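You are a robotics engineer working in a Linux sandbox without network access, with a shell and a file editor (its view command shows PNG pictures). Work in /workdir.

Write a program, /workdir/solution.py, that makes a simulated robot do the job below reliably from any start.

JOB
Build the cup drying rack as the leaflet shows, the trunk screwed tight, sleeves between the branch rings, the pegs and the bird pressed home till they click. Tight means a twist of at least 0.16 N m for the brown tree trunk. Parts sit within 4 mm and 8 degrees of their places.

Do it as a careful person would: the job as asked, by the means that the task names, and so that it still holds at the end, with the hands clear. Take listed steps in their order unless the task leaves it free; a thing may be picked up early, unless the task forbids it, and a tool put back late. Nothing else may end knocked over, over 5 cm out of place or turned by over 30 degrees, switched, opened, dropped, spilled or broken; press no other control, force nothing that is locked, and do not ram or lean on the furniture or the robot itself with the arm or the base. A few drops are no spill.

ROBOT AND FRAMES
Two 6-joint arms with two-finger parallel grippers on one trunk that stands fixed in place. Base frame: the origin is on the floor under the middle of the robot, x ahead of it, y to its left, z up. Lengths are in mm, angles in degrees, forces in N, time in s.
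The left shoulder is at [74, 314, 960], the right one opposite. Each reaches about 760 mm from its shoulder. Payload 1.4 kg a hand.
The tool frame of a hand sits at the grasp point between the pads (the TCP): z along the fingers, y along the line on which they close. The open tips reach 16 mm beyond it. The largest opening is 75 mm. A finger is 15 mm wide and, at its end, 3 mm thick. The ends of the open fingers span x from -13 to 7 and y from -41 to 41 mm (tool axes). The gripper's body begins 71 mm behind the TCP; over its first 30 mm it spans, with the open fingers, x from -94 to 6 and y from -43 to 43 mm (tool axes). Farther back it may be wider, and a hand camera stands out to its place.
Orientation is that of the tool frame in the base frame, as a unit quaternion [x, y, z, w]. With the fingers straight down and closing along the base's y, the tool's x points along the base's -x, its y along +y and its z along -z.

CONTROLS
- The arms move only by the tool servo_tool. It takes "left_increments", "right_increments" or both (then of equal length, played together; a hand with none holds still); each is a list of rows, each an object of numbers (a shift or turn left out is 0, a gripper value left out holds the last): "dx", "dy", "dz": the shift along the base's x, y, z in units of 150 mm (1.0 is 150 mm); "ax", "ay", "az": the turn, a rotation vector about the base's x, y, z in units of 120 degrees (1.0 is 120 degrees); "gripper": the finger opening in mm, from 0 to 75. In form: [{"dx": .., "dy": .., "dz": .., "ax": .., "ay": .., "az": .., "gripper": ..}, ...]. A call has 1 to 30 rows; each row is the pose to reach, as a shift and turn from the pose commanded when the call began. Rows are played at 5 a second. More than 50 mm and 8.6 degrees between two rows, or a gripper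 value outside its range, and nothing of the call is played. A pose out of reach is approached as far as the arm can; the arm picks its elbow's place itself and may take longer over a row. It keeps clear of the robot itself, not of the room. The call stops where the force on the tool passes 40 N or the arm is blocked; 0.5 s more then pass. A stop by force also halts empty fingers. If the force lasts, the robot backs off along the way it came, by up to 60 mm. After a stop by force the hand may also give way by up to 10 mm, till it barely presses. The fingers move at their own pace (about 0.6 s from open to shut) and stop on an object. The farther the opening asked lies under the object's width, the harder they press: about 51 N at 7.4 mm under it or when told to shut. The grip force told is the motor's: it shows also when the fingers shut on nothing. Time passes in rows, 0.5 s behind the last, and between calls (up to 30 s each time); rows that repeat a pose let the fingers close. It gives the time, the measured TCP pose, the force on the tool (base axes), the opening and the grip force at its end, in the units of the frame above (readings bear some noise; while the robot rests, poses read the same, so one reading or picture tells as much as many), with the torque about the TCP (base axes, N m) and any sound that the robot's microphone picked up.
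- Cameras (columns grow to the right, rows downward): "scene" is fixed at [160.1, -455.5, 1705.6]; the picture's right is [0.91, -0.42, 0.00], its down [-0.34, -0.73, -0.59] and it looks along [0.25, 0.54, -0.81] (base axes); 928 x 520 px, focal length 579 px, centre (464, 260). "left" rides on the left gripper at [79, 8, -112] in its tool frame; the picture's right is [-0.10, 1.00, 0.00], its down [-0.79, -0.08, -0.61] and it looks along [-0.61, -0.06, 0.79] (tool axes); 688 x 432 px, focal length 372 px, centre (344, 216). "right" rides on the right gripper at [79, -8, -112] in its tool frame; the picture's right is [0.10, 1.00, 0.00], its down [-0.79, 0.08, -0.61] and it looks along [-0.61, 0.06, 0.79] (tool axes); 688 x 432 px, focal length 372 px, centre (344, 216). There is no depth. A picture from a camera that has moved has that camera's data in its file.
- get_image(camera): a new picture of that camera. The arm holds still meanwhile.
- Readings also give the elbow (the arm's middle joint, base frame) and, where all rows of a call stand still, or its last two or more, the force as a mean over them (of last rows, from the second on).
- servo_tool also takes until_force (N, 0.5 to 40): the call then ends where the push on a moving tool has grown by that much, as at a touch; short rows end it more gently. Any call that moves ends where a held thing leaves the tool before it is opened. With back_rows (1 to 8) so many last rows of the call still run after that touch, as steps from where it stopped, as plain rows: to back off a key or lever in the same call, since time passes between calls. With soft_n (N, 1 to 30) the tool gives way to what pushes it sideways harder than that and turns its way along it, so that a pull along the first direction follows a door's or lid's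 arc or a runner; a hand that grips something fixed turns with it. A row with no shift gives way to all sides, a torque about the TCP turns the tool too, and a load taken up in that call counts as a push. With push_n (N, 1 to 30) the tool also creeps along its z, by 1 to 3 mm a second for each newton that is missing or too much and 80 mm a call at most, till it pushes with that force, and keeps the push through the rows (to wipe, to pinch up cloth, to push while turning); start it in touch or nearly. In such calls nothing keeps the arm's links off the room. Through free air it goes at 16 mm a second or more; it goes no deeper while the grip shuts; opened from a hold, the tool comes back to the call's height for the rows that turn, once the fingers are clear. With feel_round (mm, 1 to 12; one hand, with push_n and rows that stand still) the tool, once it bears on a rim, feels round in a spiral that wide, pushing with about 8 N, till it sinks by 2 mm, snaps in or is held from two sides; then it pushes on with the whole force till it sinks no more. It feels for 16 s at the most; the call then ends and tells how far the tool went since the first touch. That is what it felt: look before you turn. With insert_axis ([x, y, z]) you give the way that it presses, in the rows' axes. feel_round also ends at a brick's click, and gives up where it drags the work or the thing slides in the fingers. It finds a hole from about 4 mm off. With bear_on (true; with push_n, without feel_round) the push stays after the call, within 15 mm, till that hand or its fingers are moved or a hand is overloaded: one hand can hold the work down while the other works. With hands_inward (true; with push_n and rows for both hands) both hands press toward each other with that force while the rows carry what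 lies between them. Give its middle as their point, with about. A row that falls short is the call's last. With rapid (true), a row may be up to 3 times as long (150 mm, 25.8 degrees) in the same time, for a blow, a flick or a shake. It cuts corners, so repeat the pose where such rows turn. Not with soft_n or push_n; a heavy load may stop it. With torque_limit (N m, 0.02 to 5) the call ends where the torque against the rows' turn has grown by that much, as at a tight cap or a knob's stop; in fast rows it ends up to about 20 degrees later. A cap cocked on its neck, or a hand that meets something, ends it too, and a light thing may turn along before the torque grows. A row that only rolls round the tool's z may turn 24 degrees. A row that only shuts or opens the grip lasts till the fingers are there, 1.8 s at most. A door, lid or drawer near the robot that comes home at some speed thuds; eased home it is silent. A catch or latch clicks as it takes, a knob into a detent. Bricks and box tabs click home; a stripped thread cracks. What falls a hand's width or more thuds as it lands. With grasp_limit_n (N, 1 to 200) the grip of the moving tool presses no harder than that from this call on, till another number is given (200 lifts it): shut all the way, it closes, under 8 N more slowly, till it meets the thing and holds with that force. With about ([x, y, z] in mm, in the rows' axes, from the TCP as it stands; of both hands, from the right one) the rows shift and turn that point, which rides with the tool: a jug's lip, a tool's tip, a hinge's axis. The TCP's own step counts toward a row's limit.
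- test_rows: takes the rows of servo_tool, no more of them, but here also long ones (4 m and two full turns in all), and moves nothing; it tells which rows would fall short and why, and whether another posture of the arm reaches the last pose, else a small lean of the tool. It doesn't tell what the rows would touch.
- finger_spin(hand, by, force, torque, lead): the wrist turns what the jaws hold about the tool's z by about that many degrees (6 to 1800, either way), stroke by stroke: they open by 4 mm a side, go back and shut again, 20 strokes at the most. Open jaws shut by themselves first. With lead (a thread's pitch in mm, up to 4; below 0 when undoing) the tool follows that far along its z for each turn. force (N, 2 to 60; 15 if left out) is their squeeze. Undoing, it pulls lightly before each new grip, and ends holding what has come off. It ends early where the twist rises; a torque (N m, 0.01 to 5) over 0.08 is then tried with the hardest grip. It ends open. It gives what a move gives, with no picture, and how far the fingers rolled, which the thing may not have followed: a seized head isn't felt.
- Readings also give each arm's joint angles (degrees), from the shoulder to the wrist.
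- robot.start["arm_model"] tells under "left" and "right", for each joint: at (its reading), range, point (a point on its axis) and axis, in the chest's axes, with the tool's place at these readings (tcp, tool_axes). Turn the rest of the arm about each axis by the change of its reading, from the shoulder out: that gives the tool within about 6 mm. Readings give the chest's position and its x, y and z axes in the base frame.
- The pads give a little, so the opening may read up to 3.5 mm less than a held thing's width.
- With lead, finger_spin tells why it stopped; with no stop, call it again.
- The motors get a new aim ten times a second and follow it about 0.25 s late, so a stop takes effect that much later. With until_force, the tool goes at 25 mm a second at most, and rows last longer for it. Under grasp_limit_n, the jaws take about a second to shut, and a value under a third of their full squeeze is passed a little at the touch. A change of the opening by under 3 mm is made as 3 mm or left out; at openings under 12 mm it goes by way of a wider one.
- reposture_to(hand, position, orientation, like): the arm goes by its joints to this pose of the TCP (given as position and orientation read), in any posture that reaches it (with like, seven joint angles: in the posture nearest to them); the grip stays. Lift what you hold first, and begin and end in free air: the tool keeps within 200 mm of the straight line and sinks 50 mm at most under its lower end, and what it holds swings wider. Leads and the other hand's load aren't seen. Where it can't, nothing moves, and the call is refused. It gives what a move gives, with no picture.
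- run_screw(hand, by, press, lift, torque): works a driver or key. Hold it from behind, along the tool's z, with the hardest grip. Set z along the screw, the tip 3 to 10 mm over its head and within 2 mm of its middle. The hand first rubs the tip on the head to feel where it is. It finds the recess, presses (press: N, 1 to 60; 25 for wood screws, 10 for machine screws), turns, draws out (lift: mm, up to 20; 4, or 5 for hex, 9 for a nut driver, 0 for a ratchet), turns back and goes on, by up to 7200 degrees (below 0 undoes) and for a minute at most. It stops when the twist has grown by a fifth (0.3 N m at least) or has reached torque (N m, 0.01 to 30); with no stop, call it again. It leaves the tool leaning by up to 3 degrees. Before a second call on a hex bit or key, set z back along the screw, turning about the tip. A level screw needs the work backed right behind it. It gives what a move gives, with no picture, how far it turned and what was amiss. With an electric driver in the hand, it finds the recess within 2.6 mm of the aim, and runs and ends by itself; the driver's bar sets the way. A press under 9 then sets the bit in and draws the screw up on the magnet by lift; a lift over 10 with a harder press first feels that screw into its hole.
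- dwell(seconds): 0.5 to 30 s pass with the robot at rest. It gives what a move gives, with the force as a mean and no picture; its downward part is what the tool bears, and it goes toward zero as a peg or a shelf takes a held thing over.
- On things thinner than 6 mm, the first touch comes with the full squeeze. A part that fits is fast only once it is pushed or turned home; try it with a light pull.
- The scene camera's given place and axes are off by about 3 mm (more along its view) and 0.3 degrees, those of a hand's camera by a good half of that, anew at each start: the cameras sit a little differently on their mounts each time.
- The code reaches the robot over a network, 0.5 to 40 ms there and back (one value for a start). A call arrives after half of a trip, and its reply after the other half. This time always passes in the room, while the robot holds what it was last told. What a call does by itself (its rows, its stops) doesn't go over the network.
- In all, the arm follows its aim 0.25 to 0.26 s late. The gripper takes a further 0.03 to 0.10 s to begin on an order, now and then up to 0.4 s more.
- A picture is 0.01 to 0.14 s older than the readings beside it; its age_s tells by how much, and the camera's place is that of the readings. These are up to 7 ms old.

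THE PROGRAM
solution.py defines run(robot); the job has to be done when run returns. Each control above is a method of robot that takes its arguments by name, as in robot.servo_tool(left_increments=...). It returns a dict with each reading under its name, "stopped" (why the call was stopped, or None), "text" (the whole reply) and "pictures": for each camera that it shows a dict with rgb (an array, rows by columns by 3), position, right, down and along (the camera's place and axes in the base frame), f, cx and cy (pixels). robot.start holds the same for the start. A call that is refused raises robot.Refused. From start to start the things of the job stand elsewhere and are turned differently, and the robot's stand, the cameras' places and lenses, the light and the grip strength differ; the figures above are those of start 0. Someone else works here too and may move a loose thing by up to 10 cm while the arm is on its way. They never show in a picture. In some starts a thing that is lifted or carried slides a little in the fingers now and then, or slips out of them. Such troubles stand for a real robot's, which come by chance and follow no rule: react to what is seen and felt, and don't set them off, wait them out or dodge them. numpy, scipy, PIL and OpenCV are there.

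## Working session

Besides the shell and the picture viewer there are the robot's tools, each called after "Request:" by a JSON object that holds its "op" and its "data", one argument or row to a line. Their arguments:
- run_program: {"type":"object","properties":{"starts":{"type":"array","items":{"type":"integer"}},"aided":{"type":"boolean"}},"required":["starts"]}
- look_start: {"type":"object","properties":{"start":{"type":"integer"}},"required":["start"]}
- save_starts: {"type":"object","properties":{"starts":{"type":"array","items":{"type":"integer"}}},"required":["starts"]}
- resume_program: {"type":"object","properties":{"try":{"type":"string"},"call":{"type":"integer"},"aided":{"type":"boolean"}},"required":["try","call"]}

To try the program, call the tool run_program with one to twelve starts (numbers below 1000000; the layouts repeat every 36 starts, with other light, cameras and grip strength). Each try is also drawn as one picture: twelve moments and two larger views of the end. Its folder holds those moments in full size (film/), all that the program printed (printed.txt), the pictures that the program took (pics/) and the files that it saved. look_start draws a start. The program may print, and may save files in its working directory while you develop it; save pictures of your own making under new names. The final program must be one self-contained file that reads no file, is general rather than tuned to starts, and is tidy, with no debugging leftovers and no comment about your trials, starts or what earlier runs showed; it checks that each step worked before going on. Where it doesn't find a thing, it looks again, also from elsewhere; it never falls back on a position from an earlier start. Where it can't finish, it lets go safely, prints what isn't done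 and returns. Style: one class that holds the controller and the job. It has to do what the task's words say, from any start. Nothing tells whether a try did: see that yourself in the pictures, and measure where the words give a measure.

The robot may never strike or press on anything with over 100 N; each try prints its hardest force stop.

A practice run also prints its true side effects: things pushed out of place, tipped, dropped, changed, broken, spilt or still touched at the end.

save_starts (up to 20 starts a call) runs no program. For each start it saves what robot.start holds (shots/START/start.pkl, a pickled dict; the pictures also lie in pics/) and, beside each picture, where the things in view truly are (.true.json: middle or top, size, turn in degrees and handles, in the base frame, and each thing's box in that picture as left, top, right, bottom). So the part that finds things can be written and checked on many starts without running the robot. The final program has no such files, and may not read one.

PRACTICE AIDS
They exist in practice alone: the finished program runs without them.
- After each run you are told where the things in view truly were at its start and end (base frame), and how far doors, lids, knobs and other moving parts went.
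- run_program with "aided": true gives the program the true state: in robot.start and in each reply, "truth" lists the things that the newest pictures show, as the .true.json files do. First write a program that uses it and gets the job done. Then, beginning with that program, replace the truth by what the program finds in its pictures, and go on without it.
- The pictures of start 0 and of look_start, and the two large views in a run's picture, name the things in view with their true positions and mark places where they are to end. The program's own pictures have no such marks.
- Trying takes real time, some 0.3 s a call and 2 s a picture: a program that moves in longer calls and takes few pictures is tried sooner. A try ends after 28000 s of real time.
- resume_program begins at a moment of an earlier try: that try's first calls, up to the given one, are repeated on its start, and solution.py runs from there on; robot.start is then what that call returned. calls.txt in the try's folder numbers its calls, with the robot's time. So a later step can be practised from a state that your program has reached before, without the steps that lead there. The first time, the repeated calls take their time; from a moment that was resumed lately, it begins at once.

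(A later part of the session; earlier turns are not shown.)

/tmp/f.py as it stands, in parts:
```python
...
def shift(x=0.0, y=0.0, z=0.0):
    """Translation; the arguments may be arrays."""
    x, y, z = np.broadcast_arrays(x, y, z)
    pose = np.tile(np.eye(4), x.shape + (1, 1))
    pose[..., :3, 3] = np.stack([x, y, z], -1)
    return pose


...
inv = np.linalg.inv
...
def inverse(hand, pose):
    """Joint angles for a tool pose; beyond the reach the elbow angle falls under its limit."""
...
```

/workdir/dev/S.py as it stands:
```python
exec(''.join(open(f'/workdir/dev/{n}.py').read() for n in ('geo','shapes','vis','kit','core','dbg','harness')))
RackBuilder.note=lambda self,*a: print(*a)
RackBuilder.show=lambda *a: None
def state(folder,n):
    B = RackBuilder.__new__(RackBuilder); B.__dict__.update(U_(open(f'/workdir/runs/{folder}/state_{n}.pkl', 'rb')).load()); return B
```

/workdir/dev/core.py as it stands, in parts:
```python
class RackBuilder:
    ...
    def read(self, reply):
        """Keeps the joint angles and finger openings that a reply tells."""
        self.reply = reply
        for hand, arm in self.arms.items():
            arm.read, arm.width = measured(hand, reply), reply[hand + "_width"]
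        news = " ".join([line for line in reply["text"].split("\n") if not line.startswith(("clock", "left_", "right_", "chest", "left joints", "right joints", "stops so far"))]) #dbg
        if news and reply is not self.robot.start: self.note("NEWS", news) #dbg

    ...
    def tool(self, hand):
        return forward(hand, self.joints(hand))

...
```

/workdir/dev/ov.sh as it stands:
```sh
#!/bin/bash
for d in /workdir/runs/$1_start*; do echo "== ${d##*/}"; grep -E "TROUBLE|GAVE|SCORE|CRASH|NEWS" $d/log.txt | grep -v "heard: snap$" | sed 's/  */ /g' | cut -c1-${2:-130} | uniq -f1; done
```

Request:
{"op": "run_program", "data": {
  "starts": [1500,1501,1502,1503,1504,1505,1506,1507,1508,1509,1510,1511],
  "aided": true
}}

```text
start 1500: the program ran to its end; ended at 1299 s after 793 calls; force stops 0; side effects: none; picture: runs/059_start1500/film.png
truly, at the start (base frame, mm): green rack base middle [447.0, -28.0, 763.0], turned -100.0 degrees; white plate hoop middle [351.0, 309.0, 784.0], turned -90.0 degrees; white plate hoop middle [351.0, 269.0, 784.0], turned -90.0 degrees; white plate hoop middle [351.0, 229.0, 784.0], turned -90.0 degrees; white plate hoop middle [352.0, 189.0, 784.0], turned -90.0 degrees; blue spoon holder middle [325.0, -242.0, 775.0], turned 92.0 degrees; large green branch ring middle [520.0, -252.0, 762.0], turned 92.0 degrees; brown trunk sleeve middle [375.0, -346.0, 759.0], turned 92.0 degrees; medium orange branch ring middle [418.0, -249.0, 762.0], turned 92.0 degrees; brown trunk sleeve middle [373.0, -386.0, 759.0], turned 90.0 degrees; small pink branch ring middle [445.0, -369.0, 762.0], turned 92.0 degrees; short yellow peg middle [471.0, 325.0, 780.0], turned 90.0 degrees; short yellow peg middle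 [471.0, 275.0, 780.0], turned 90.0 degrees; short yellow peg middle [471.0, 225.0, 780.0], turned 90.0 degrees; short yellow peg middle [472.0, 175.0, 780.0], turned 90.0 degrees; tall teal peg middle [521.0, 325.0, 803.0], turned 90.0 degrees
truly, at the end (base frame, mm): green rack base middle [404.0, -20.0, 763.0], turned 32.0 degrees; white plate hoop middle [378.0, -36.0, 788.0], turned -148.0 degrees; white plate hoop middle [355.0, -50.0, 788.0], turned -148.0 degrees; white plate hoop middle [332.0, -65.0, 788.0], turned -148.0 degrees; white plate hoop middle [309.0, -79.0, 788.0], turned -148.0 degrees; blue spoon holder middle [441.0, -53.0, 779.0], turned 112.0 degrees; large green branch ring middle [397.0, 18.0, 858.0], turned 122.0 degrees; medium orange branch ring middle [397.0, 18.0, 892.0], turned 122.0 degrees; small pink branch ring middle [397.0, 18.0, 926.0], turned 122.0 degrees; short yellow peg middle [474.0, 0.0, 784.0], turned 44.0 degrees; short yellow peg middle [453.0, 34.0, 784.0], turned 26.0 degrees; short yellow peg middle [495.0, -33.0, 784.0], turned 58.0 degrees; short yellow peg middle [431.0, 68.0, 784.0], turned 67.0 degrees; tall teal peg middle [488.0, 57.0, 807.0], turned 47.0 degrees; tall teal peg middle [467.0, 91.0, 807.0], turned 63.0 degrees; tall teal peg middle [510.0, 23.0, 807.0], turned 58.0 degrees
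The rack is built.
seated 20 calls 793 real 1708

start 1501: the program ran to its end; ended at 1242 s after 750 calls; force stops 0; side effects: none; picture: runs/059_start1501/film.png
truly, at the start (base frame, mm): green rack base middle [443.0, -37.0, 763.0], turned -175.0 degrees; white plate hoop middle [384.0, 302.0, 784.0], turned -88.0 degrees; white plate hoop middle [385.0, 262.0, 784.0], turned -88.0 degrees; white plate hoop middle [386.0, 222.0, 784.0], turned -88.0 degrees; white plate hoop middle [388.0, 182.0, 784.0], turned -88.0 degrees; blue spoon holder middle [349.0, -219.0, 775.0], turned 92.0 degrees; large green branch ring middle [544.0, -227.0, 762.0], turned 92.0 degrees; brown trunk sleeve middle [400.0, -322.0, 759.0], turned 92.0 degrees; medium orange branch ring middle [442.0, -226.0, 762.0], turned 92.0 degrees; brown trunk sleeve middle [387.0, -392.0, 759.0], turned 148.0 degrees; small pink branch ring middle [470.0, -345.0, 762.0], turned 92.0 degrees; short yellow peg middle [503.0, 321.0, 780.0], turned 92.0 degrees; short yellow peg middle [505.0, 271.0, 780.0], turned 92.0 degrees; short yellow peg middle [506.0, 221.0, 780.0], turned 92.0 degrees; short yellow peg middle [508.0, 171.0, 780.0], turned 92.0 degrees; tall teal peg middle [553.0, 322.0, 803.0], turned 92.0 degrees
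truly, at the end (base frame, mm): green rack base middle [437.0, -13.0, 763.0], turned 45.0 degrees; white plate hoop middle [358.0, -93.0, 788.0], turned -135.0 degrees; white plate hoop middle [377.0, -74.0, 788.0], turned -135.0 degrees; white plate hoop middle [415.0, -35.0, 788.0], turned -134.0 degrees; white plate hoop middle [396.0, -54.0, 788.0], turned -135.0 degrees; blue spoon holder middle [480.0, -37.0, 779.0], turned 107.0 degrees; large green branch ring middle [422.0, 23.0, 858.0], turned 135.0 degrees; brown trunk sleeve middle [422.0, 22.0, 869.0], turned 138.0 degrees; medium orange branch ring middle [421.0, 22.0, 892.0], turned 136.0 degrees; brown trunk sleeve middle [422.0, 22.0, 903.0], turned -82.0 degrees; small pink branch ring middle [422.0, 22.0, 926.0], turned 135.0 degrees; short yellow peg middle [501.0, 23.0, 784.0], turned 61.0 degrees; short yellow peg middle [529.0, -6.0, 784.0], turned 68.0 degrees; short yellow peg middle [444.0, 79.0, 784.0], turned 76.0 degrees; tall teal peg middle [473.0, 109.0, 807.0], turned 60.0 degrees; tall teal peg middle [502.0, 81.0, 807.0], turned 68.0 degrees
The rack is built.
seated 20 calls 750 real 1604

start 1502: the program ran to its end; ended at 1222 s after 737 calls; force stops 0; side effects: none; picture: runs/059_start1502/film.png
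truly, at the start (base frame, mm): green rack base middle [365.0, 25.0, 763.0], turned 81.0 degrees; white plate hoop middle [291.0, 359.0, 784.0], turned -91.0 degrees; white plate hoop middle [290.0, 319.0, 784.0], turned -91.0 degrees; white plate hoop middle [290.0, 279.0, 784.0], turned -91.0 degrees; white plate hoop middle [290.0, 239.0, 784.0], turned -91.0 degrees; blue spoon holder middle [259.0, -181.0, 775.0], turned 90.0 degrees; large green branch ring middle [454.0, -198.0, 762.0], turned 90.0 degrees; brown trunk sleeve middle [305.0, -286.0, 759.0], turned 90.0 degrees; medium orange branch ring middle [352.0, -192.0, 762.0], turned 90.0 degrees; brown trunk sleeve middle [321.0, -350.0, 759.0], turned -85.0 degrees; small pink branch ring middle [375.0, -312.0, 762.0], turned 90.0 degrees; short yellow peg middle [411.0, 373.0, 780.0], turned 89.0 degrees; short yellow peg middle [410.0, 323.0, 780.0], turned 89.0 degrees; short yellow peg middle [410.0, 273.0, 780.0], turned 89.0 degrees; short yellow peg middle [409.0, 223.0, 780.0], turned 89.0 degrees; tall teal peg middle [461.0, 372.0, 803.0], turned 89.0 degrees
truly, at the end (base frame, mm): green rack base middle [386.0, 30.0, 763.0], turned 50.0 degrees; white plate hoop middle [314.0, -55.0, 788.0], turned -130.0 degrees; white plate hoop middle [366.0, 6.0, 788.0], turned -131.0 degrees; white plate hoop middle [349.0, -14.0, 788.0], turned -130.0 degrees; white plate hoop middle [331.0, -35.0, 788.0], turned -130.0 degrees; blue spoon holder middle [430.0, 10.0, 779.0], turned 93.0 degrees; large green branch ring middle [368.0, 64.0, 858.0], turned 140.0 degrees; brown trunk sleeve middle [368.0, 64.0, 869.0], turned 108.0 degrees; medium orange branch ring middle [368.0, 64.0, 892.0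], turned 139.0 degrees; brown trunk sleeve middle [368.0, 64.0, 903.0], turned -107.0 degrees; small pink branch ring middle [368.0, 64.0, 926.0], turned 139.0 degrees; short yellow peg middle [416.0, 96.0, 785.0], turned 34.0 degrees; short yellow peg middle [477.0, 45.0, 784.0], turned 53.0 degrees; short yellow peg middle [446.0, 70.0, 784.0], turned 73.0 degrees; tall teal peg middle [504.0, 76.0, 807.0], turned 53.0 degrees; tall teal peg middle [413.0, 154.0, 807.0], turned 57.0 degrees
The rack is built.
seated 20 calls 737 real 1603

start 1503: the program ran to its end; ended at 1328 s after 813 calls; force stops 0; side effects: none; picture: runs/059_start1503/film.png
truly, at the start (base frame, mm): green rack base middle [400.0, 26.0, 763.0], turned -98.0 degrees; white plate hoop middle [356.0, 382.0, 784.0], turned -97.0 degrees; white plate hoop middle [351.0, 342.0, 784.0], turned -97.0 degrees; white plate hoop middle [346.0, 303.0, 784.0], turned -97.0 degrees; white plate hoop middle [342.0, 263.0, 784.0], turned -97.0 degrees; blue spoon holder middle [314.0, -180.0, 775.0], turned 88.0 degrees; large green branch ring middle [508.0, -203.0, 762.0], turned 88.0 degrees; brown trunk sleeve middle [356.0, -287.0, 759.0], turned 88.0 degrees; medium orange branch ring middle [406.0, -194.0, 762.0], turned 88.0 degrees; brown trunk sleeve middle [338.0, -350.0, 759.0], turned 131.0 degrees; small pink branch ring middle [425.0, -315.0, 762.0], turned 88.0 degrees; short yellow peg middle [477.0, 383.0, 780.0], turned 83.0 degrees; short yellow peg middle [471.0, 333.0, 780.0], turned 83.0 degrees; short yellow peg middle [465.0, 284.0, 780.0], turned 83.0 degrees; short yellow peg middle [459.0, 234.0, 780.0], turned 83.0 degrees; tall teal peg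 middle [526.0, 377.0, 803.0], turned 83.0 degrees
truly, at the end (base frame, mm): green rack base middle [390.0, 31.0, 763.0], turned 42.0 degrees; white plate hoop middle [307.0, -44.0, 788.0], turned -139.0 degrees; white plate hoop middle [327.0, -26.0, 788.0], turned -138.0 degrees; white plate hoop middle [347.0, -8.0, 788.0], turned -139.0 degrees; white plate hoop middle [367.0, 10.0, 788.0], turned -139.0 degrees; blue spoon holder middle [431.0, 4.0, 779.0], turned 101.0 degrees; large green branch ring middle [377.0, 67.0, 858.0], turned 132.0 degrees; brown trunk sleeve middle [377.0, 67.0, 869.0], turned 132.0 degrees; medium orange branch ring middle [377.0, 67.0, 892.0], turned 132.0 degrees; brown trunk sleeve middle [377.0, 67.0, 903.0], turned -99.0 degrees; small pink branch ring middle [376.0, 67.0, 926.0], turned 133.0 degrees; short yellow peg middle [429.0, 92.0, 784.0], turned 15.0 degrees; short yellow peg middle [456.0, 62.0, 785.0], turned 51.0 degrees; short yellow peg middle [482.0, 32.0, 784.0], turned 50.0 degrees; short yellow peg middle [403.0, 122.0, 784.0], turned 63.0 degrees; tall teal peg middle [434.0, 150.0, 807.0], turned 52.0 degrees
The rack is built.
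seated 20 calls 813 real 1763

start 1504: the program ran to its end; ended at 1406 s after 826 calls; force stops 0; side effects: none; picture: runs/059_start1504/film.png
truly, at the start (base frame, mm): green rack base middle [403.0, 115.0, 763.0], turned -75.0 degrees; white plate hoop middle [405.0, 473.0, 784.0], turned -93.0 degrees; white plate hoop middle [403.0, 433.0, 784.0], turned -93.0 degrees; white plate hoop middle [400.0, 393.0, 784.0], turned -93.0 degrees; white plate hoop middle [398.0, 353.0, 784.0], turned -93.0 degrees; blue spoon holder middle [366.0, -95.0, 775.0], turned 90.0 degrees; large green branch ring middle [561.0, -110.0, 762.0], turned 90.0 degrees; brown trunk sleeve middle [413.0, -200.0, 759.0], turned 90.0 degrees; medium orange branch ring middle [459.0, -105.0, 762.0], turned 90.0 degrees; brown trunk sleeve middle [413.0, -255.0, 759.0], turned 90.0 degrees; small pink branch ring middle [473.0, -206.0, 762.0], turned -151.0 degrees; short yellow peg middle [525.0, 482.0, 780.0], turned 87.0 degrees; short yellow peg middle [523.0, 432.0, 780.0], turned 87.0 degrees; short yellow peg middle [520.0, 382.0, 780.0], turned 87.0 degrees; short yellow peg middle [517.0, 332.0, 780.0], turned 87.0 degrees; tall teal peg middle [575.0, 479.0, 803.0], turned 87.0 degrees
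truly, at the end (base frame, mm): green rack base middle [393.0, 136.0, 763.0], turned 55.0 degrees; white plate hoop middle [329.0, 44.0, 788.0], turned -125.0 degrees; white plate hoop middle [344.0, 67.0, 788.0], turned -125.0 degrees; white plate hoop middle [360.0, 89.0, 788.0], turned -125.0 degrees; white plate hoop middle [376.0, 111.0, 788.0], turned -125.0 degrees; blue spoon holder middle [440.0, 121.0, 779.0], turned 100.0 degrees; large green branch ring middle [372.0, 169.0, 858.0], turned 146.0 degrees; brown trunk sleeve middle [372.0, 169.0, 869.0], turned 132.0 degrees; medium orange branch ring middle [372.0, 169.0, 892.0], turned 146.0 degrees; brown trunk sleeve middle [372.0, 169.0, 903.0], turned 152.0 degrees; small pink branch ring middle [372.0, 169.0, 926.0], turned -123.0 degrees; short yellow peg middle [449.0, 183.0, 785.0], turned 72.0 degrees; short yellow peg middle [482.0, 160.0, 784.0], turned 56.0 degrees; short yellow peg middle [416.0, 205.0, 784.0], turned 34.0 degrees; tall teal peg middle [407.0, 263.0, 807.0], turned 50.0 degrees; tall teal peg middle [506.0, 195.0, 807.0], turned 58.0 degrees
The rack is built.
seated 20 calls 826 real 1769

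start 1505: the program ran to its end; ended at 1335 s after 796 calls; force stops 0; side effects: none; picture: runs/059_start1505/film.png
truly, at the start (base frame, mm): green rack base middle [366.0, 93.0, 763.0], turned 7.0 degrees; white plate hoop middle [306.0, 410.0, 784.0], turned -90.0 degrees; white plate hoop middle [306.0, 370.0, 784.0], turned -90.0 degrees; white plate hoop middle [306.0, 330.0, 784.0], turned -90.0 degrees; white plate hoop middle [306.0, 290.0, 784.0], turned -90.0 degrees; blue spoon holder middle [260.0, -114.0, 775.0], turned 95.0 degrees; large green branch ring middle [456.0, -112.0, 762.0], turned 95.0 degrees; brown trunk sleeve middle [327.0, -227.0, 759.0], turned 154.0 degrees; medium orange branch ring middle [354.0, -116.0, 762.0], turned 95.0 degrees; brown trunk sleeve middle [321.0, -270.0, 759.0], turned 95.0 degrees; small pink branch ring middle [388.0, -234.0, 762.0], turned 95.0 degrees; short yellow peg middle [426.0, 425.0, 780.0], turned 90.0 degrees; short yellow peg middle [426.0, 375.0, 780.0], turned 90.0 degrees; short yellow peg middle [426.0, 325.0, 780.0], turned 90.0 degrees; short yellow peg middle [426.0, 275.0, 780.0], turned 90.0 degrees; tall teal peg middle [476.0, 425.0, 803.0], turned 90.0 degrees
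truly, at the end (base frame, mm): green rack base middle [372.0, 86.0, 763.0], turned 49.0 degrees; white plate hoop middle [300.0, 2.0, 788.0], turned -130.0 degrees; white plate hoop middle [317.0, 22.0, 788.0], turned -131.0 degrees; white plate hoop middle [335.0, 42.0, 788.0], turned -131.0 degrees; white plate hoop middle [352.0, 63.0, 788.0], turned -131.0 degrees; blue spoon holder middle [417.0, 66.0, 779.0], turned 94.0 degrees; large green branch ring middle [354.0, 121.0, 858.0], turned 139.0 degrees; brown trunk sleeve middle [355.0, 121.0, 869.0], turned 166.0 degrees; medium orange branch ring middle [354.0, 120.0, 892.0], turned 139.0 degrees; brown trunk sleeve middle [354.0, 121.0, 903.0], turned 142.0 degrees; small pink branch ring middle [354.0, 120.0, 926.0], turned 123.0 degrees; short yellow peg middle [433.0, 127.0, 784.0], turned 44.0 degrees; short yellow peg middle [403.0, 153.0, 784.0], turned 26.0 degrees; short yellow peg middle [464.0, 101.0, 784.0], turned 58.0 degrees; short yellow peg middle [372.0, 179.0, 784.0], turned 62.0 degrees; tall teal peg middle [430.0, 185.0, 807.0], turned 54.0 degrees
The rack is built.
seated 20 calls 796 real 1774

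start 1506: the program ran to its end; ended at 1235 s after 745 calls; force stops 0; side effects: none; picture: runs/059_start1506/film.png
truly, at the start (base frame, mm): green rack base middle [437.0, 6.0, 763.0], turned 7.0 degrees; white plate hoop middle [344.0, 342.0, 784.0], turned -87.0 degrees; white plate hoop middle [347.0, 302.0, 784.0], turned -87.0 degrees; white plate hoop middle [349.0, 263.0, 784.0], turned -87.0 degrees; white plate hoop middle [351.0, 223.0, 784.0], turned -87.0 degrees; blue spoon holder middle [316.0, -195.0, 775.0], turned 90.0 degrees; large green branch ring middle [521.0, -227.0, 762.0], turned -119.0 degrees; brown trunk sleeve middle [363.0, -300.0, 759.0], turned 90.0 degrees; medium orange branch ring middle [409.0, -205.0, 762.0], turned 90.0 degrees; brown trunk sleeve middle [363.0, -355.0, 759.0], turned 90.0 degrees; small pink branch ring middle [433.0, -325.0, 762.0], turned 90.0 degrees; short yellow peg middle [463.0, 364.0, 780.0], turned 93.0 degrees; short yellow peg middle [466.0, 314.0, 780.0], turned 93.0 degrees; short yellow peg middle [469.0, 264.0, 780.0], turned 93.0 degrees; short yellow peg middle [471.0, 214.0, 780.0], turned 93.0 degrees; tall teal peg middle [513.0, 366.0, 803.0], turned 93.0 degrees
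truly, at the end (base frame, mm): green rack base middle [388.0, 14.0, 763.0], turned 42.0 degrees; white plate hoop middle [345.0, -24.0, 788.0], turned -138.0 degrees; white plate hoop middle [365.0, -6.0, 788.0], turned -138.0 degrees; white plate hoop middle [325.0, -42.0, 788.0], turned -139.0 degrees; white plate hoop middle [305.0, -60.0, 788.0], turned -138.0 degrees; blue spoon holder middle [430.0, -12.0, 779.0], turned 106.0 degrees; large green branch ring middle [375.0, 50.0, 858.0], turned -48.0 degrees; brown trunk sleeve middle [376.0, 50.0, 869.0], turned 136.0 degrees; medium orange branch ring middle [375.0, 50.0, 892.0], turned 131.0 degrees; brown trunk sleeve middle [375.0, 50.0, 903.0], turned 142.0 degrees; small pink branch ring middle [375.0, 50.0, 926.0], turned 132.0 degrees; short yellow peg middle [481.0, 16.0, 784.0], turned 47.0 degrees; short yellow peg middle [454.0, 46.0, 784.0], turned 67.0 degrees; tall teal peg middle [486.0, 74.0, 807.0], turned 52.0 degrees; tall teal peg middle [433.0, 134.0, 807.0], turned 59.0 degrees; tall teal peg middle [459.0, 104.0, 807.0], turned 76.0 degrees
The rack is built.
seated 20 calls 745 real 1608

start 1507: the program ran to its end; ended at 1230 s after 723 calls; force stops 0; side effects: none; picture: runs/059_start1507/film.png
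truly, at the start (base frame, mm): green rack base middle [437.0, 54.0, 763.0], turned -8.0 degrees; white plate hoop middle [345.0, 417.0, 784.0], turned -94.0 degrees; white plate hoop middle [342.0, 377.0, 784.0], turned -94.0 degrees; white plate hoop middle [340.0, 337.0, 784.0], turned -94.0 degrees; white plate hoop middle [337.0, 297.0, 784.0], turned -94.0 degrees; blue spoon holder middle [329.0, -119.0, 775.0], turned 89.0 degrees; large green branch ring middle [523.0, -139.0, 762.0], turned 89.0 degrees; brown trunk sleeve middle [373.0, -225.0, 759.0], turned 89.0 degrees; medium orange branch ring middle [421.0, -131.0, 762.0], turned 89.0 degrees; brown trunk sleeve middle [372.0, -280.0, 759.0], turned 89.0 degrees; small pink branch ring middle [442.0, -252.0, 762.0], turned 89.0 degrees; short yellow peg middle [466.0, 424.0, 780.0], turned 86.0 degrees; short yellow peg middle [462.0, 374.0, 780.0], turned 86.0 degrees; short yellow peg middle [459.0, 324.0, 780.0], turned 86.0 degrees; short yellow peg middle [456.0, 274.0, 780.0], turned 86.0 degrees; tall teal peg middle [516.0, 421.0, 803.0], turned 86.0 degrees
truly, at the end (base frame, mm): green rack base middle [400.0, 86.0, 763.0], turned 51.0 degrees; white plate hoop middle [329.0, -1.0, 788.0], turned -130.0 degrees; white plate hoop middle [346.0, 20.0, 788.0], turned -129.0 degrees; white plate hoop middle [363.0, 41.0, 788.0], turned -130.0 degrees; white plate hoop middle [380.0, 62.0, 788.0], turned -130.0 degrees; blue spoon holder middle [446.0, 66.0, 779.0], turned 100.0 degrees; large green branch ring middle [381.0, 120.0, 858.0], turned 140.0 degrees; brown trunk sleeve middle [382.0, 120.0, 869.0], turned 125.0 degrees; medium orange branch ring middle [382.0, 120.0, 892.0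], turned 141.0 degrees; brown trunk sleeve middle [382.0, 120.0, 903.0], turned 146.0 degrees; small pink branch ring middle [382.0, 120.0, 926.0], turned 141.0 degrees; short yellow peg middle [460.0, 127.0, 784.0], turned 51.0 degrees; short yellow peg middle [429.0, 153.0, 784.0], turned 31.0 degrees; short yellow peg middle [491.0, 102.0, 784.0], turned 55.0 degrees; short yellow peg middle [398.0, 178.0, 784.0], turned 67.0 degrees; tall teal peg middle [487.0, 160.0, 807.0], turned 53.0 degrees
The rack is built.
seated 20 calls 723 real 1622

start 1508: the program ran to its end; ended at 1408 s after 835 calls; force stops 0; side effects: none; picture: runs/059_start1508/film.png
truly, at the start (base frame, mm): green rack base middle [475.0, 98.0, 763.0], turned 168.0 degrees; white plate hoop middle [406.0, 460.0, 784.0], turned -90.0 degrees; white plate hoop middle [406.0, 420.0, 784.0], turned -90.0 degrees; white plate hoop middle [406.0, 380.0, 784.0], turned -90.0 degrees; white plate hoop middle [406.0, 340.0, 784.0], turned -90.0 degrees; blue spoon holder middle [345.0, -78.0, 775.0], turned 90.0 degrees; large green branch ring middle [540.0, -93.0, 762.0], turned 90.0 degrees; brown trunk sleeve middle [410.0, -201.0, 759.0], turned -92.0 degrees; medium orange branch ring middle [438.0, -88.0, 762.0], turned 90.0 degrees; brown trunk sleeve middle [392.0, -238.0, 759.0], turned 90.0 degrees; small pink branch ring middle [470.0, -190.0, 762.0], turned 57.0 degrees; short yellow peg middle [526.0, 475.0, 780.0], turned 90.0 degrees; short yellow peg middle [526.0, 425.0, 780.0], turned 90.0 degrees; short yellow peg middle [526.0, 375.0, 780.0], turned 90.0 degrees; short yellow peg middle [526.0, 325.0, 780.0], turned 90.0 degrees; tall teal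 peg middle [576.0, 475.0, 803.0], turned 90.0 degrees
truly, at the end (base frame, mm): green rack base middle [386.0, 135.0, 763.0], turned 66.0 degrees; white plate hoop middle [341.0, 32.0, 788.0], turned -113.0 degrees; white plate hoop middle [352.0, 57.0, 788.0], turned -114.0 degrees; white plate hoop middle [363.0, 82.0, 788.0], turned -114.0 degrees; white plate hoop middle [373.0, 106.0, 788.0], turned -114.0 degrees; blue spoon holder middle [435.0, 128.0, 779.0], turned 108.0 degrees; large green branch ring middle [359.0, 163.0, 858.0], turned 156.0 degrees; brown trunk sleeve middle [359.0, 162.0, 869.0], turned -65.0 degrees; medium orange branch ring middle [359.0, 162.0, 892.0], turned 158.0 degrees; brown trunk sleeve middle [359.0, 162.0, 903.0], turned 81.0 degrees; small pink branch ring middle [359.0, 162.0, 926.0], turned 66.0 degrees; short yellow peg middle [433.0, 191.0, 785.0], turned 62.0 degrees; short yellow peg middle [469.0, 175.0, 784.0], turned 61.0 degrees; brown tree trunk middle [359.0, 162.0, 852.0], turned 143.0 degrees; red bird middle [360.0, 166.0, 946.0], turned 65.0 degrees; purple tray middle [471.0, 400.0, 753.0], turned -90.0 degrees
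The rack is built.
seated 20 calls 835 real 1794

start 1509: the program ran to its end; ended at 1295 s after 776 calls; force stops 0; side effects: none; picture: runs/059_start1509/film.png
truly, at the start (base frame, mm): green rack base middle [317.0, -76.0, 763.0], turned -74.0 degrees; white plate hoop middle [306.0, 260.0, 784.0], turned -90.0 degrees; white plate hoop middle [306.0, 220.0, 784.0], turned -90.0 degrees; white plate hoop middle [306.0, 180.0, 784.0], turned -90.0 degrees; white plate hoop middle [306.0, 140.0, 784.0], turned -90.0 degrees; blue spoon holder middle [271.0, -303.0, 775.0], turned 93.0 degrees; large green branch ring middle [467.0, -309.0, 762.0], turned 93.0 degrees; brown trunk sleeve middle [324.0, -406.0, 759.0], turned 93.0 degrees; medium orange branch ring middle [365.0, -309.0, 762.0], turned 93.0 degrees; brown trunk sleeve middle [326.0, -461.0, 759.0], turned 93.0 degrees; small pink branch ring middle [395.0, -427.0, 762.0], turned 93.0 degrees; short yellow peg middle [426.0, 275.0, 780.0], turned 90.0 degrees; short yellow peg middle [426.0, 225.0, 780.0], turned 90.0 degrees; short yellow peg middle [426.0, 175.0, 780.0], turned 90.0 degrees; short yellow peg middle [426.0, 125.0, 780.0], turned 90.0 degrees; tall teal peg middle [476.0, 275.0, 803.0], turned 90.0 degrees
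truly, at the end (base frame, mm): green rack base middle [354.0, -85.0, 763.0], turned 33.0 degrees; white plate hoop middle [328.0, -102.0, 788.0], turned -147.0 degrees; white plate hoop middle [305.0, -116.0, 788.0], turned -147.0 degrees; white plate hoop middle [283.0, -131.0, 788.0], turned -147.0 degrees; white plate hoop middle [260.0, -145.0, 788.0], turned -147.0 degrees; blue spoon holder middle [391.0, -118.0, 779.0], turned 89.0 degrees; large green branch ring middle [347.0, -47.0, 858.0], turned 123.0 degrees; medium orange branch ring middle [347.0, -47.0, 892.0], turned 123.0 degrees; small pink branch ring middle [347.0, -48.0, 926.0], turned 122.0 degrees; short yellow peg middle [424.0, -64.0, 785.0], turned 55.0 degrees; short yellow peg middle [445.0, -98.0, 784.0], turned 54.0 degrees; short yellow peg middle [402.0, -30.0, 784.0], turned 33.0 degrees; short yellow peg middle [380.0, 3.0, 784.0], turned 48.0 degrees; tall teal peg middle [437.0, -8.0, 807.0], turned 57.0 degrees; tall teal peg middle [459.0, -42.0, 807.0], turned 58.0 degrees; tall teal peg middle [481.0, -75.0, 807.0], turned 63.0 degrees
The rack is built.
seated 20 calls 776 real 1655

start 1510: the program ran to its end; ended at 1262 s after 755 calls; force stops 0; side effects: none; picture: runs/059_start1510/film.png
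truly, at the start (base frame, mm): green rack base middle [355.0, -25.0, 763.0], turned -88.0 degrees; white plate hoop middle [297.0, 318.0, 784.0], turned -93.0 degrees; white plate hoop middle [295.0, 278.0, 784.0], turned -93.0 degrees; white plate hoop middle [293.0, 238.0, 784.0], turned -93.0 degrees; white plate hoop middle [291.0, 199.0, 784.0], turned -93.0 degrees; blue spoon holder middle [271.0, -250.0, 775.0], turned 93.0 degrees; large green branch ring middle [466.0, -256.0, 762.0], turned 93.0 degrees; brown trunk sleeve middle [323.0, -353.0, 759.0], turned 93.0 degrees; medium orange branch ring middle [364.0, -256.0, 762.0], turned 93.0 degrees; brown trunk sleeve middle [326.0, -408.0, 759.0], turned 93.0 degrees; small pink branch ring middle [411.0, -354.0, 762.0], turned 6.0 degrees; short yellow peg middle [417.0, 328.0, 780.0], turned 87.0 degrees; short yellow peg middle [415.0, 278.0, 780.0], turned 87.0 degrees; short yellow peg middle [412.0, 228.0, 780.0], turned 87.0 degrees; short yellow peg middle [410.0, 178.0, 780.0], turned 87.0 degrees; tall teal peg middle [467.0, 325.0, 803.0], turned 87.0 degrees
truly, at the end (base frame, mm): green rack base middle [367.0, -35.0, 763.0], turned 39.0 degrees; white plate hoop middle [342.0, -54.0, 788.0], turned -141.0 degrees; white plate hoop middle [280.0, -105.0, 788.0], turned -141.0 degrees; white plate hoop middle [301.0, -88.0, 788.0], turned -141.0 degrees; white plate hoop middle [322.0, -71.0, 788.0], turned -141.0 degrees; blue spoon holder middle [407.0, -64.0, 779.0], turned 95.0 degrees; large green branch ring middle [355.0, 3.0, 858.0], turned 129.0 degrees; medium orange branch ring middle [355.0, 2.0, 892.0], turned 129.0 degrees; small pink branch ring middle [355.0, 2.0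, 926.0], turned 38.0 degrees; short yellow peg middle [459.0, -37.0, 784.0], turned 39.0 degrees; short yellow peg middle [434.0, -6.0, 785.0], turned 57.0 degrees; brown tree trunk middle [355.0, 2.0, 852.0], turned 156.0 degrees; red bird middle [358.0, 5.0, 946.0], turned 39.0 degrees; black tray middle [379.0, -320.0, 754.0], turned -87.0 degrees; purple tray middle [359.0, 259.0, 753.0], turned -92.0 degrees
The rack is built.
seated 20 calls 755 real 1633

start 1511: the program ran to its end; ended at 1402 s after 833 calls; force stops 0; side effects: none; picture: runs/059_start1511/film.png
truly, at the start (base frame, mm): green rack base middle [369.0, 56.0, 763.0], turned -89.0 degrees; white plate hoop middle [368.0, 434.0, 784.0], turned -97.0 degrees; white plate hoop middle [363.0, 394.0, 784.0], turned -97.0 degrees; white plate hoop middle [358.0, 354.0, 784.0], turned -97.0 degrees; white plate hoop middle [354.0, 314.0, 784.0], turned -97.0 degrees; blue spoon holder middle [316.0, -145.0, 775.0], turned 90.0 degrees; large green branch ring middle [511.0, -160.0, 762.0], turned 90.0 degrees; brown trunk sleeve middle [363.0, -250.0, 759.0], turned 90.0 degrees; medium orange branch ring middle [409.0, -155.0, 762.0], turned 90.0 degrees; brown trunk sleeve middle [363.0, -305.0, 759.0], turned 90.0 degrees; small pink branch ring middle [433.0, -275.0, 762.0], turned 90.0 degrees; short yellow peg middle [489.0, 434.0, 780.0], turned 83.0 degrees; short yellow peg middle [483.0, 384.0, 780.0], turned 83.0 degrees; short yellow peg middle [477.0, 335.0, 780.0], turned 83.0 degrees; short yellow peg middle [471.0, 285.0, 780.0], turned 83.0 degrees; tall teal peg middle [539.0, 428.0, 803.0], turned 83.0 degrees
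truly, at the end (base frame, mm): green rack base middle [395.0, 78.0, 763.0], turned 46.0 degrees; white plate hoop middle [318.0, -3.0, 788.0], turned -133.0 degrees; white plate hoop middle [336.0, 17.0, 788.0], turned -134.0 degrees; white plate hoop middle [355.0, 36.0, 788.0], turned -134.0 degrees; white plate hoop middle [373.0, 56.0, 788.0], turned -134.0 degrees; blue spoon holder middle [439.0, 54.0, 779.0], turned 101.0 degrees; large green branch ring middle [379.0, 114.0, 858.0], turned 137.0 degrees; brown trunk sleeve middle [379.0, 113.0, 869.0], turned 132.0 degrees; medium orange branch ring middle [379.0, 113.0, 892.0], turned 137.0 degrees; brown trunk sleeve middle [379.0, 113.0, 903.0], turned 148.0 degrees; short yellow peg middle [458.0, 115.0, 784.0], turned 56.0 degrees; short yellow peg middle [486.0, 88.0, 784.0], turned 56.0 degrees; brown tree trunk middle [378.0, 113.0, 852.0], turned 138.0 degrees; red bird middle [381.0, 116.0, 946.0], turned 52.0 degrees; purple tray middle [426.0, 367.0, 753.0], turned -97.0 degrees; black tray middle [421.0, -220.0, 754.0], turned -90.0 degrees
The rack is built.
seated 20 calls 833 real 1803
```

```bash
cd /workdir; dev/ov.sh 059; grep -n "pink" runs/059_start1505/log.txt | cut -c1-220; sed -n '/plan pink/,$p' runs/059_start1505/log.txt | cut -c1-250 | grep -v "lined up"
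```

```text
== 059_start1500
 793 SCORE 16 ok [] g0 o0 p0
== 059_start1501
 750 SCORE 16 ok [] g0 o1 p0
== 059_start1502
 737 SCORE 16 ok [] g0 o-1 p-1
== 059_start1503
 813 SCORE 16 ok [] g0 o0 p1
== 059_start1504
 88 TROUBLE a pose is out of the right arm's reach
 620 TROUBLE the green ring was not where it had been
 826 SCORE 16 ok [] g1 o1 p2
== 059_start1505
 710 TROUBLE a pose is out of the right arm's reach
 796 SCORE 16 BAD ['pink [0, 0, 0] y-16 t0'] g0 o0 p-16
== 059_start1506
 745 SCORE 16 ok [] g0 o-1 p0
== 059_start1507
 723 SCORE 16 ok [] g-1 o0 p0
== 059_start1508
 835 SCORE 16 ok [] g0 o2 p0
== 059_start1509
 776 SCORE 16 ok [] g0 o0 p-1
== 059_start1510
 755 SCORE 16 ok [] g0 o0 p-1
== 059_start1511
 613 TROUBLE the green ring was not where it had been
 746 TROUBLE a pose is out of the right arm's reach
 815 NEWS right hand out of reach, approached as far as the arm can: row 1 (row 1: the arm can't take that pose from this posture;
 815 TROUBLE the right arm stopped short (out of reach)
 818 NEWS right hand out of reach, approached as far as the arm can: row 1 (row 1: joint 4 at its end (1 is at the shoulder); shor
 818 TROUBLE the right arm stopped short (out of reach)
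 833 SCORE 16 ok [] g1 o1 p1
348: 701 plan pink ring [ 399. -239.  748.] worth 17.2 margin 5.8
349: 701 take pink ring [ 399. -239.  748.] tilt 25 z 20 [ 11.  23. 132.  -0.   2.   5.]
358: 720 plan pink ring [ 423. -132.  749.] worth 17.0 margin 5.8
359: 720 take pink ring [ 423. -132.  749.] tilt 25 z 20 [ 27.  32. 116.   9.  11.  25.]
369: 741   IN pink ring attempt (0.3, 0) []
371: 747   CHECK pink ring 0.83/246 [ 0.1 -0.5  0.5] lean 0.4 yaw 0.0 click False base 1.00/13 tru 0.00/0 gre 0.92/48 sle 0.00/0 ora 0.95/123 sle 0.92/23 by [ 0.9  0.1 -1.7  0.  -0.1  0.3]
397: 796 SCORE 16 BAD ['pink [0, 0, 0] y-16 t0'] g0 o0 p-16
 701 plan pink ring [ 399. -239.  748.] worth 17.2 margin 5.8
 701 take pink ring [ 399. -239.  748.] tilt 25 z 20 [ 11.  23. 132.  -0.   2.   5.]
 704   seen 0.95/274 [ 4.2 -7.4 -2.6 -0.5  0.3 -0.4]
 707   grip 26.9 off [ 0.6  0.  -0.3  0.2  0.2 -0.1] moved [-0.  -0.3  0.2]
 710   lifted held 0.88/140 w0.88 by [ 1.3  1.2  0.8  0.7 -3.1 -0.7]
 710   enter margin -2.7 [54. 51. 37. 70.  2.  4.]
 710 TROUBLE a pose is out of the right arm's reach
 710 CHECKPOINT trouble t=1592
 714 search base 1.00 86 [384.03  84.81 763.82  -0.09   0.33  49.41]
 718   set down [ 422.9 -132.   746.2] [ 423.5 -132.8  749. ]
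 720 plan pink ring [ 423. -132.  749.] worth 17.0 margin 5.8
 720 take pink ring [ 423. -132.  749.] tilt 25 z 20 [ 27.  32. 116.   9.  11.  25.]
 722   seen 0.94/286 [ 0.4  0.6 -2.3 -0.3  0.   0.1]
 727   grip 26.7 off [ 2.5 -0.7  1.   0.1  0.2 -0.1] moved [0.4 0.2 0.4]
 730   lifted held 0.91/141 by [-0.   1.2  0.  -0.1 -0.6 -0.8]
 730   enter margin 4.0 [54. 45. 48. 63.  1.  3.]
 732     at [ 12.1  36.4 200.4] lean 1.1 held 0.92/143 by [ 0.2 -0.1 -0.3 -0.3  0.2 -0.1] base 1.00/14 tru 0.93/27 gre 0.96/111 sle 0.00/0 ora 0.93/229 sle 0.76/78 by [ 3.1  0.9 -0.   0.5 -0.2 -0. ]
 736     at [ 15.1  38.2 181.7] lean 0.2 held 0.94/146 by [-0.  -0.  -0.  -0.1  0.  -0.1] base 0.89/17 tru 1.00/16 gre 0.91/112 sle 0.90/19 ora 0.90/274 sle 0.74/80 by [ 0.4 -1.7  0.2  0.  -0.2 -0.4]
 738       dropped [ 13.4  35.9 162.9]
 741     at [ 14.1  35.6 147.6] lean 3.5 held 0.79/122 w0.79 by [ 0.2  0.  -0.1  0.2 -0.  -0.2] base 0.97/33 tru 0.91/39 gre 0.94/282 sle 1.00/32 ora 0.91/193 sle 0.95/38 by [-1.8 -1.  -0.1 -0.4  0.3  0.1]
 741   IN pink ring attempt (0.3, 0) []
 743     lowered to [ 14.8  35.8 149.7] want 150.0 [6.4, 8.9, 2.8]
 747   CHECK pink ring 0.83/246 [ 0.1 -0.5  0.5] lean 0.4 yaw 0.0 click False base 1.00/13 tru 0.00/0 gre 0.92/48 sle 0.00/0 ora 0.95/123 sle 0.92/23 by [ 0.9  0.1 -1.7  0.  -0.1  0.3]
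 747 CHECKPOINT step 19 t=1674
 747 plan bird [ 273. -224.  749.] worth 10.4 margin 1.4
 747 detour margin 4.1 [ 423. -133.  -60.]
 747 take bird [ 273. -224.  749.] tilt 15 z 21 [ 19.   9. 149.   8.  -7. -29.]
 750   seen 0.87/90 [ 6.6  3.  -1.  -0.2  0.2  0.1]
 753   grip 20.9 off [ 0.7 -0.2 -0.5  0.   0.1  0. ] moved [-0.2 -0.3  0.2]
 756   lifted held 0.78/50 w0.78 by [-1.  -0.8 -1.5  0.3 -0.1  0.8]
 761   set down [ 426.6 -135.1  746.3] [ 423.5 -132.8  749. ]
 763 plan worth 16.4 margin 4.1
 763 take bird [ 427. -135.  749.] tilt 25 z 20 [ 29.  39. 102.  34.  25.  78.]
 766   seen 0.97/111 [ 1.2  2.  -1.  -0.3 -0.  -0.9]
 770   grip 20.9 off [-0.1  1.1  0.2 -0.3 -0.2  0.3] moved [ 0.8 -0.6  0.9]
 773   lifted held 0.93/63 by [ 0.6  1.3  0.2  0.6  0.7 -2.5]
 773   enter margin 3.7 [53. 44. 50. 60. -4. -8.]
 775     at [ 16.3  34.6 196.4] lean 0.8 held 0.97/68 by [ 0.3  0.1  0.1  0.2 -0.3  0.8] base 0.00/0 tru 0.00/0 gre 0.88/74 sle 0.00/0 ora 0.88/116 sle 0.97/28 pin 0.86/257 by [-0.5  3.9 -0.4  0.9 -0.2  0.3]
 779     at [ 11.5  37.6 178.7] lean 1.5 held 0.97/66 by [ 0.1 -0.1 -0.2 -0.7 -0.1 -0.4] base 0.61/11 tru 0.00/0 gre 0.93/101 sle 1.00/24 ora 0.92/217 sle 0.90/28 pin 0.88/206 by [-0.9 -3.4  0.4 -0.2 -0.  -0.3]
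 782     at [ 14.4  36.3 179.4] lean 0.8 held 0.97/67 by [ 0.   0.1 -0.   0.1 -0.   0. ] base 1.00/16 tru 0.00/0 gre 0.90/92 sle 0.86/12 ora 0.93/205 sle 0.97/31 pin 0.88/223 by [ 0.5 -0.1  0.1 -0.1 -0.1  0.1]
 783       dropped [ 12.6  36.5 164.4]
 786     at [ 12.6  35.8 164.3] lean 2.8 held 0.89/62 by [-0.4 -0.3  0.2  0.   0.1  0.4] base 0.97/35 tru 0.00/0 gre 0.93/187 sle 1.00/25 ora 0.93/217 sle 0.94/32 pin 0.94/173 by [-2.8 -1.8 -2.  -0.5  0.6 -0.1]
 787 NEWS heard: snap
 788   IN bird attempt (0, 0) []
 791   CHECK bird 0.96/113 [-0.2  0.5  0.4] lean 1.2 yaw -0.8 click True base 0.00/0 tru 0.00/0 gre 0.90/71 sle 0.00/0 ora 0.91/104 sle 0.92/23 pin 0.88/177 by [-1.5 -0.3 -1.4 -0.   0.2  0.2]
 791 CHECKPOINT end t=1766
 796 SCORE 16 BAD ['pink [0, 0, 0] y-16 t0'] g0 o0 p-16
```

```bash
cd /workdir; tail -14 runs/059_start1505/calls.txt; ls runs/059_start1505/film runs/059_start1505/pics | tail -22; python3 - <<'E'
import cv2,numpy as np,glob
f=sorted(glob.glob('runs/059_start1505/film/*'))
ims=[cv2.imread('runs/059_start1505/o0786.jpg'),cv2.imread('runs/059_start1505/o0791.jpg')]
a=np.hstack(ims)
b=[cv2.resize(cv2.imread(x),(688,432)) for x in f[-2:]]
cv2.imwrite('z.png',np.vstack([a,np.hstack(b)]))
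E
```

```text
783 1315.5 s servo_tool
784 1317.0 s servo_tool
785 1318.5 s servo_tool
786 1318.5 s get_image
787 1320.2 s servo_tool
788 1322.0 s servo_tool
789 1323.5 s servo_tool
790 1325.2 s servo_tool
791 1325.2 s get_image
792 1326.6 s servo_tool
793 1327.9 s servo_tool
794 1329.0 s servo_tool
795 1334.9 s servo_tool
796 1334.9 s get_image
804_right.json
804_right.png
807_right.json
807_right.png
813_right.json
813_right.png
823_right.json
823_right.png
830_right.json
830_right.png
832_right.json
832_right.png
836_right.json
836_right.png
839_right.json
839_right.png
844_right.json
844_right.png
849_right.json
849_right.png
854_scene.json
854_scene.png
```

View /workdir/z.png

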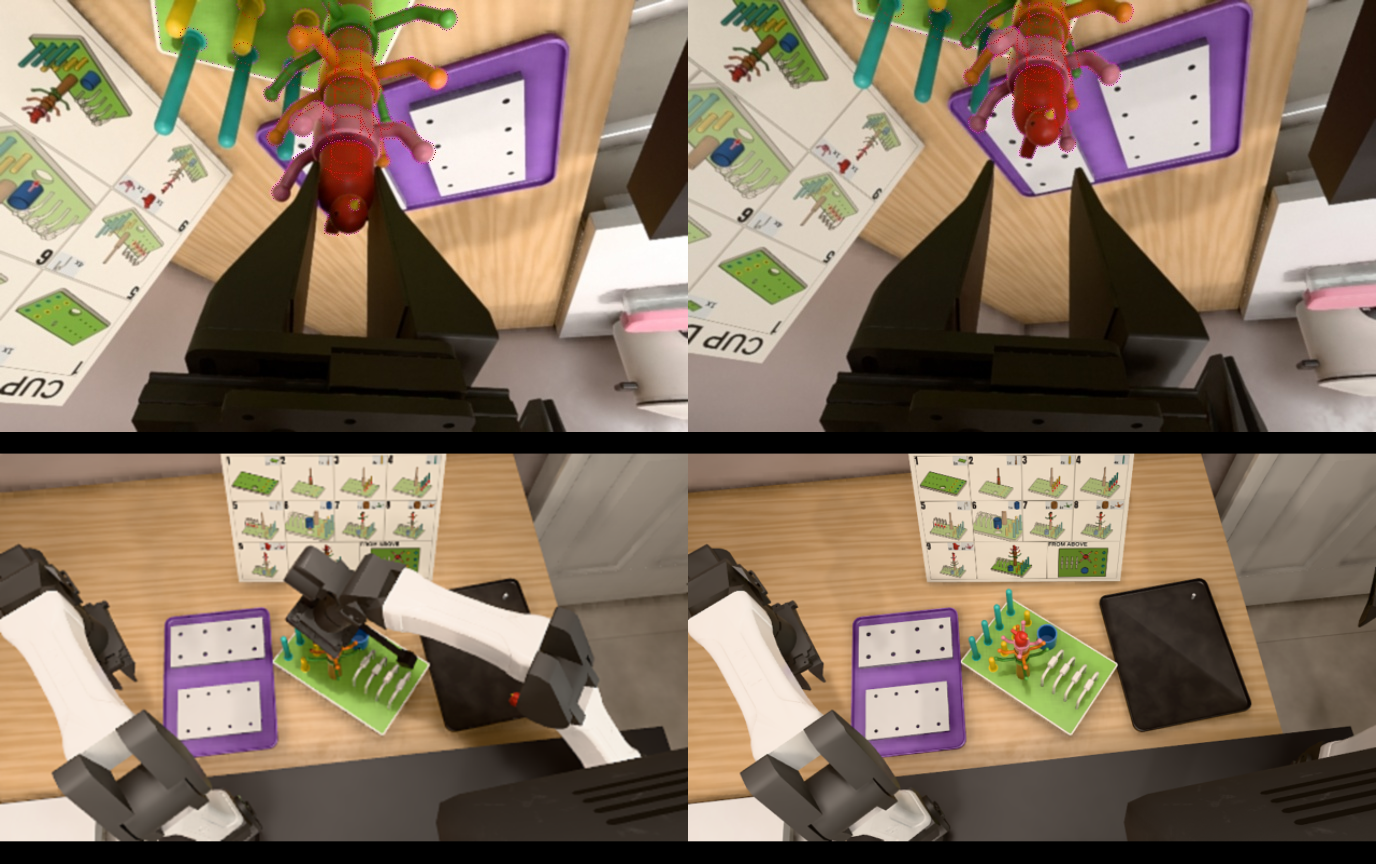

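```bash
cd /workdir; python3 - <<'E'
exec(open('dev/S.py').read())
T=pickle.load(open('runs/059_start1505/truth.pkl','rb'))
for n,tr in T[-9:]:
    print(n,[(t['name'][:10],t['yaw'],np.round(t['centre']).tolist()) for t in tr if 'pink' in t['name'] or 'bird' in t['name']])
B=state('059_start1505',791)
a=B.arms['right']; print(a.read,a.aim,a.lag,a.width,B.tool('right')[:3,3], (inv(B.base)@B.tool('right'))[:3,3])
heights=np.linspace(0,40,8); print(inverse('right',shift(z=heights)@B.tool('right')).round(1))
E
```

```text
756 [('small pink', 140.0, [355.0, 120.0, 926.0])]
766 [('small pink', 140.0, [355.0, 120.0, 926.0])]
773 [('small pink', 140.0, [355.0, 120.0, 926.0])]
775 [('small pink', 140.0, [355.0, 120.0, 926.0])]
779 [('small pink', 140.0, [355.0, 120.0, 926.0])]
782 [('small pink', 140.0, [355.0, 120.0, 926.0])]
786 [('small pink', 140.0, [355.0, 120.0, 926.0])]
791 [('small pink', 140.0, [355.0, 120.0, 926.0])]
796 [('small pink', 123.0, [354.0, 120.0, 926.0])]
[52.18 57.62 17.83 83.63 -6.69 -6.78] [52.28 56.9  22.39 82.55 -6.37 -6.81] [0.27 1.36 0.94 1.25 0.84 0.71] 32.0 [370.84 118.71 982.72] [ 15.6   34.85 218.72]
[[52.5 57.7 17.9 80.9 -4.8 -7.8]
 [52.5 59.7 12.6 84.1 -4.8 -7.8]
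 [52.5 59.8 11.3 85.3 -4.8 -7.8]
 [52.5 59.9  9.9 86.6 -4.8 -7.8]
 [52.5 60.1  8.6 87.8 -4.8 -7.8]
 [52.5 60.3  7.2 89.  -4.8 -7.8]
 [52.5 60.4  5.7 90.3 -4.8 -7.8]
 [52.5 60.6  4.3 91.5 -4.8 -7.8]]
```

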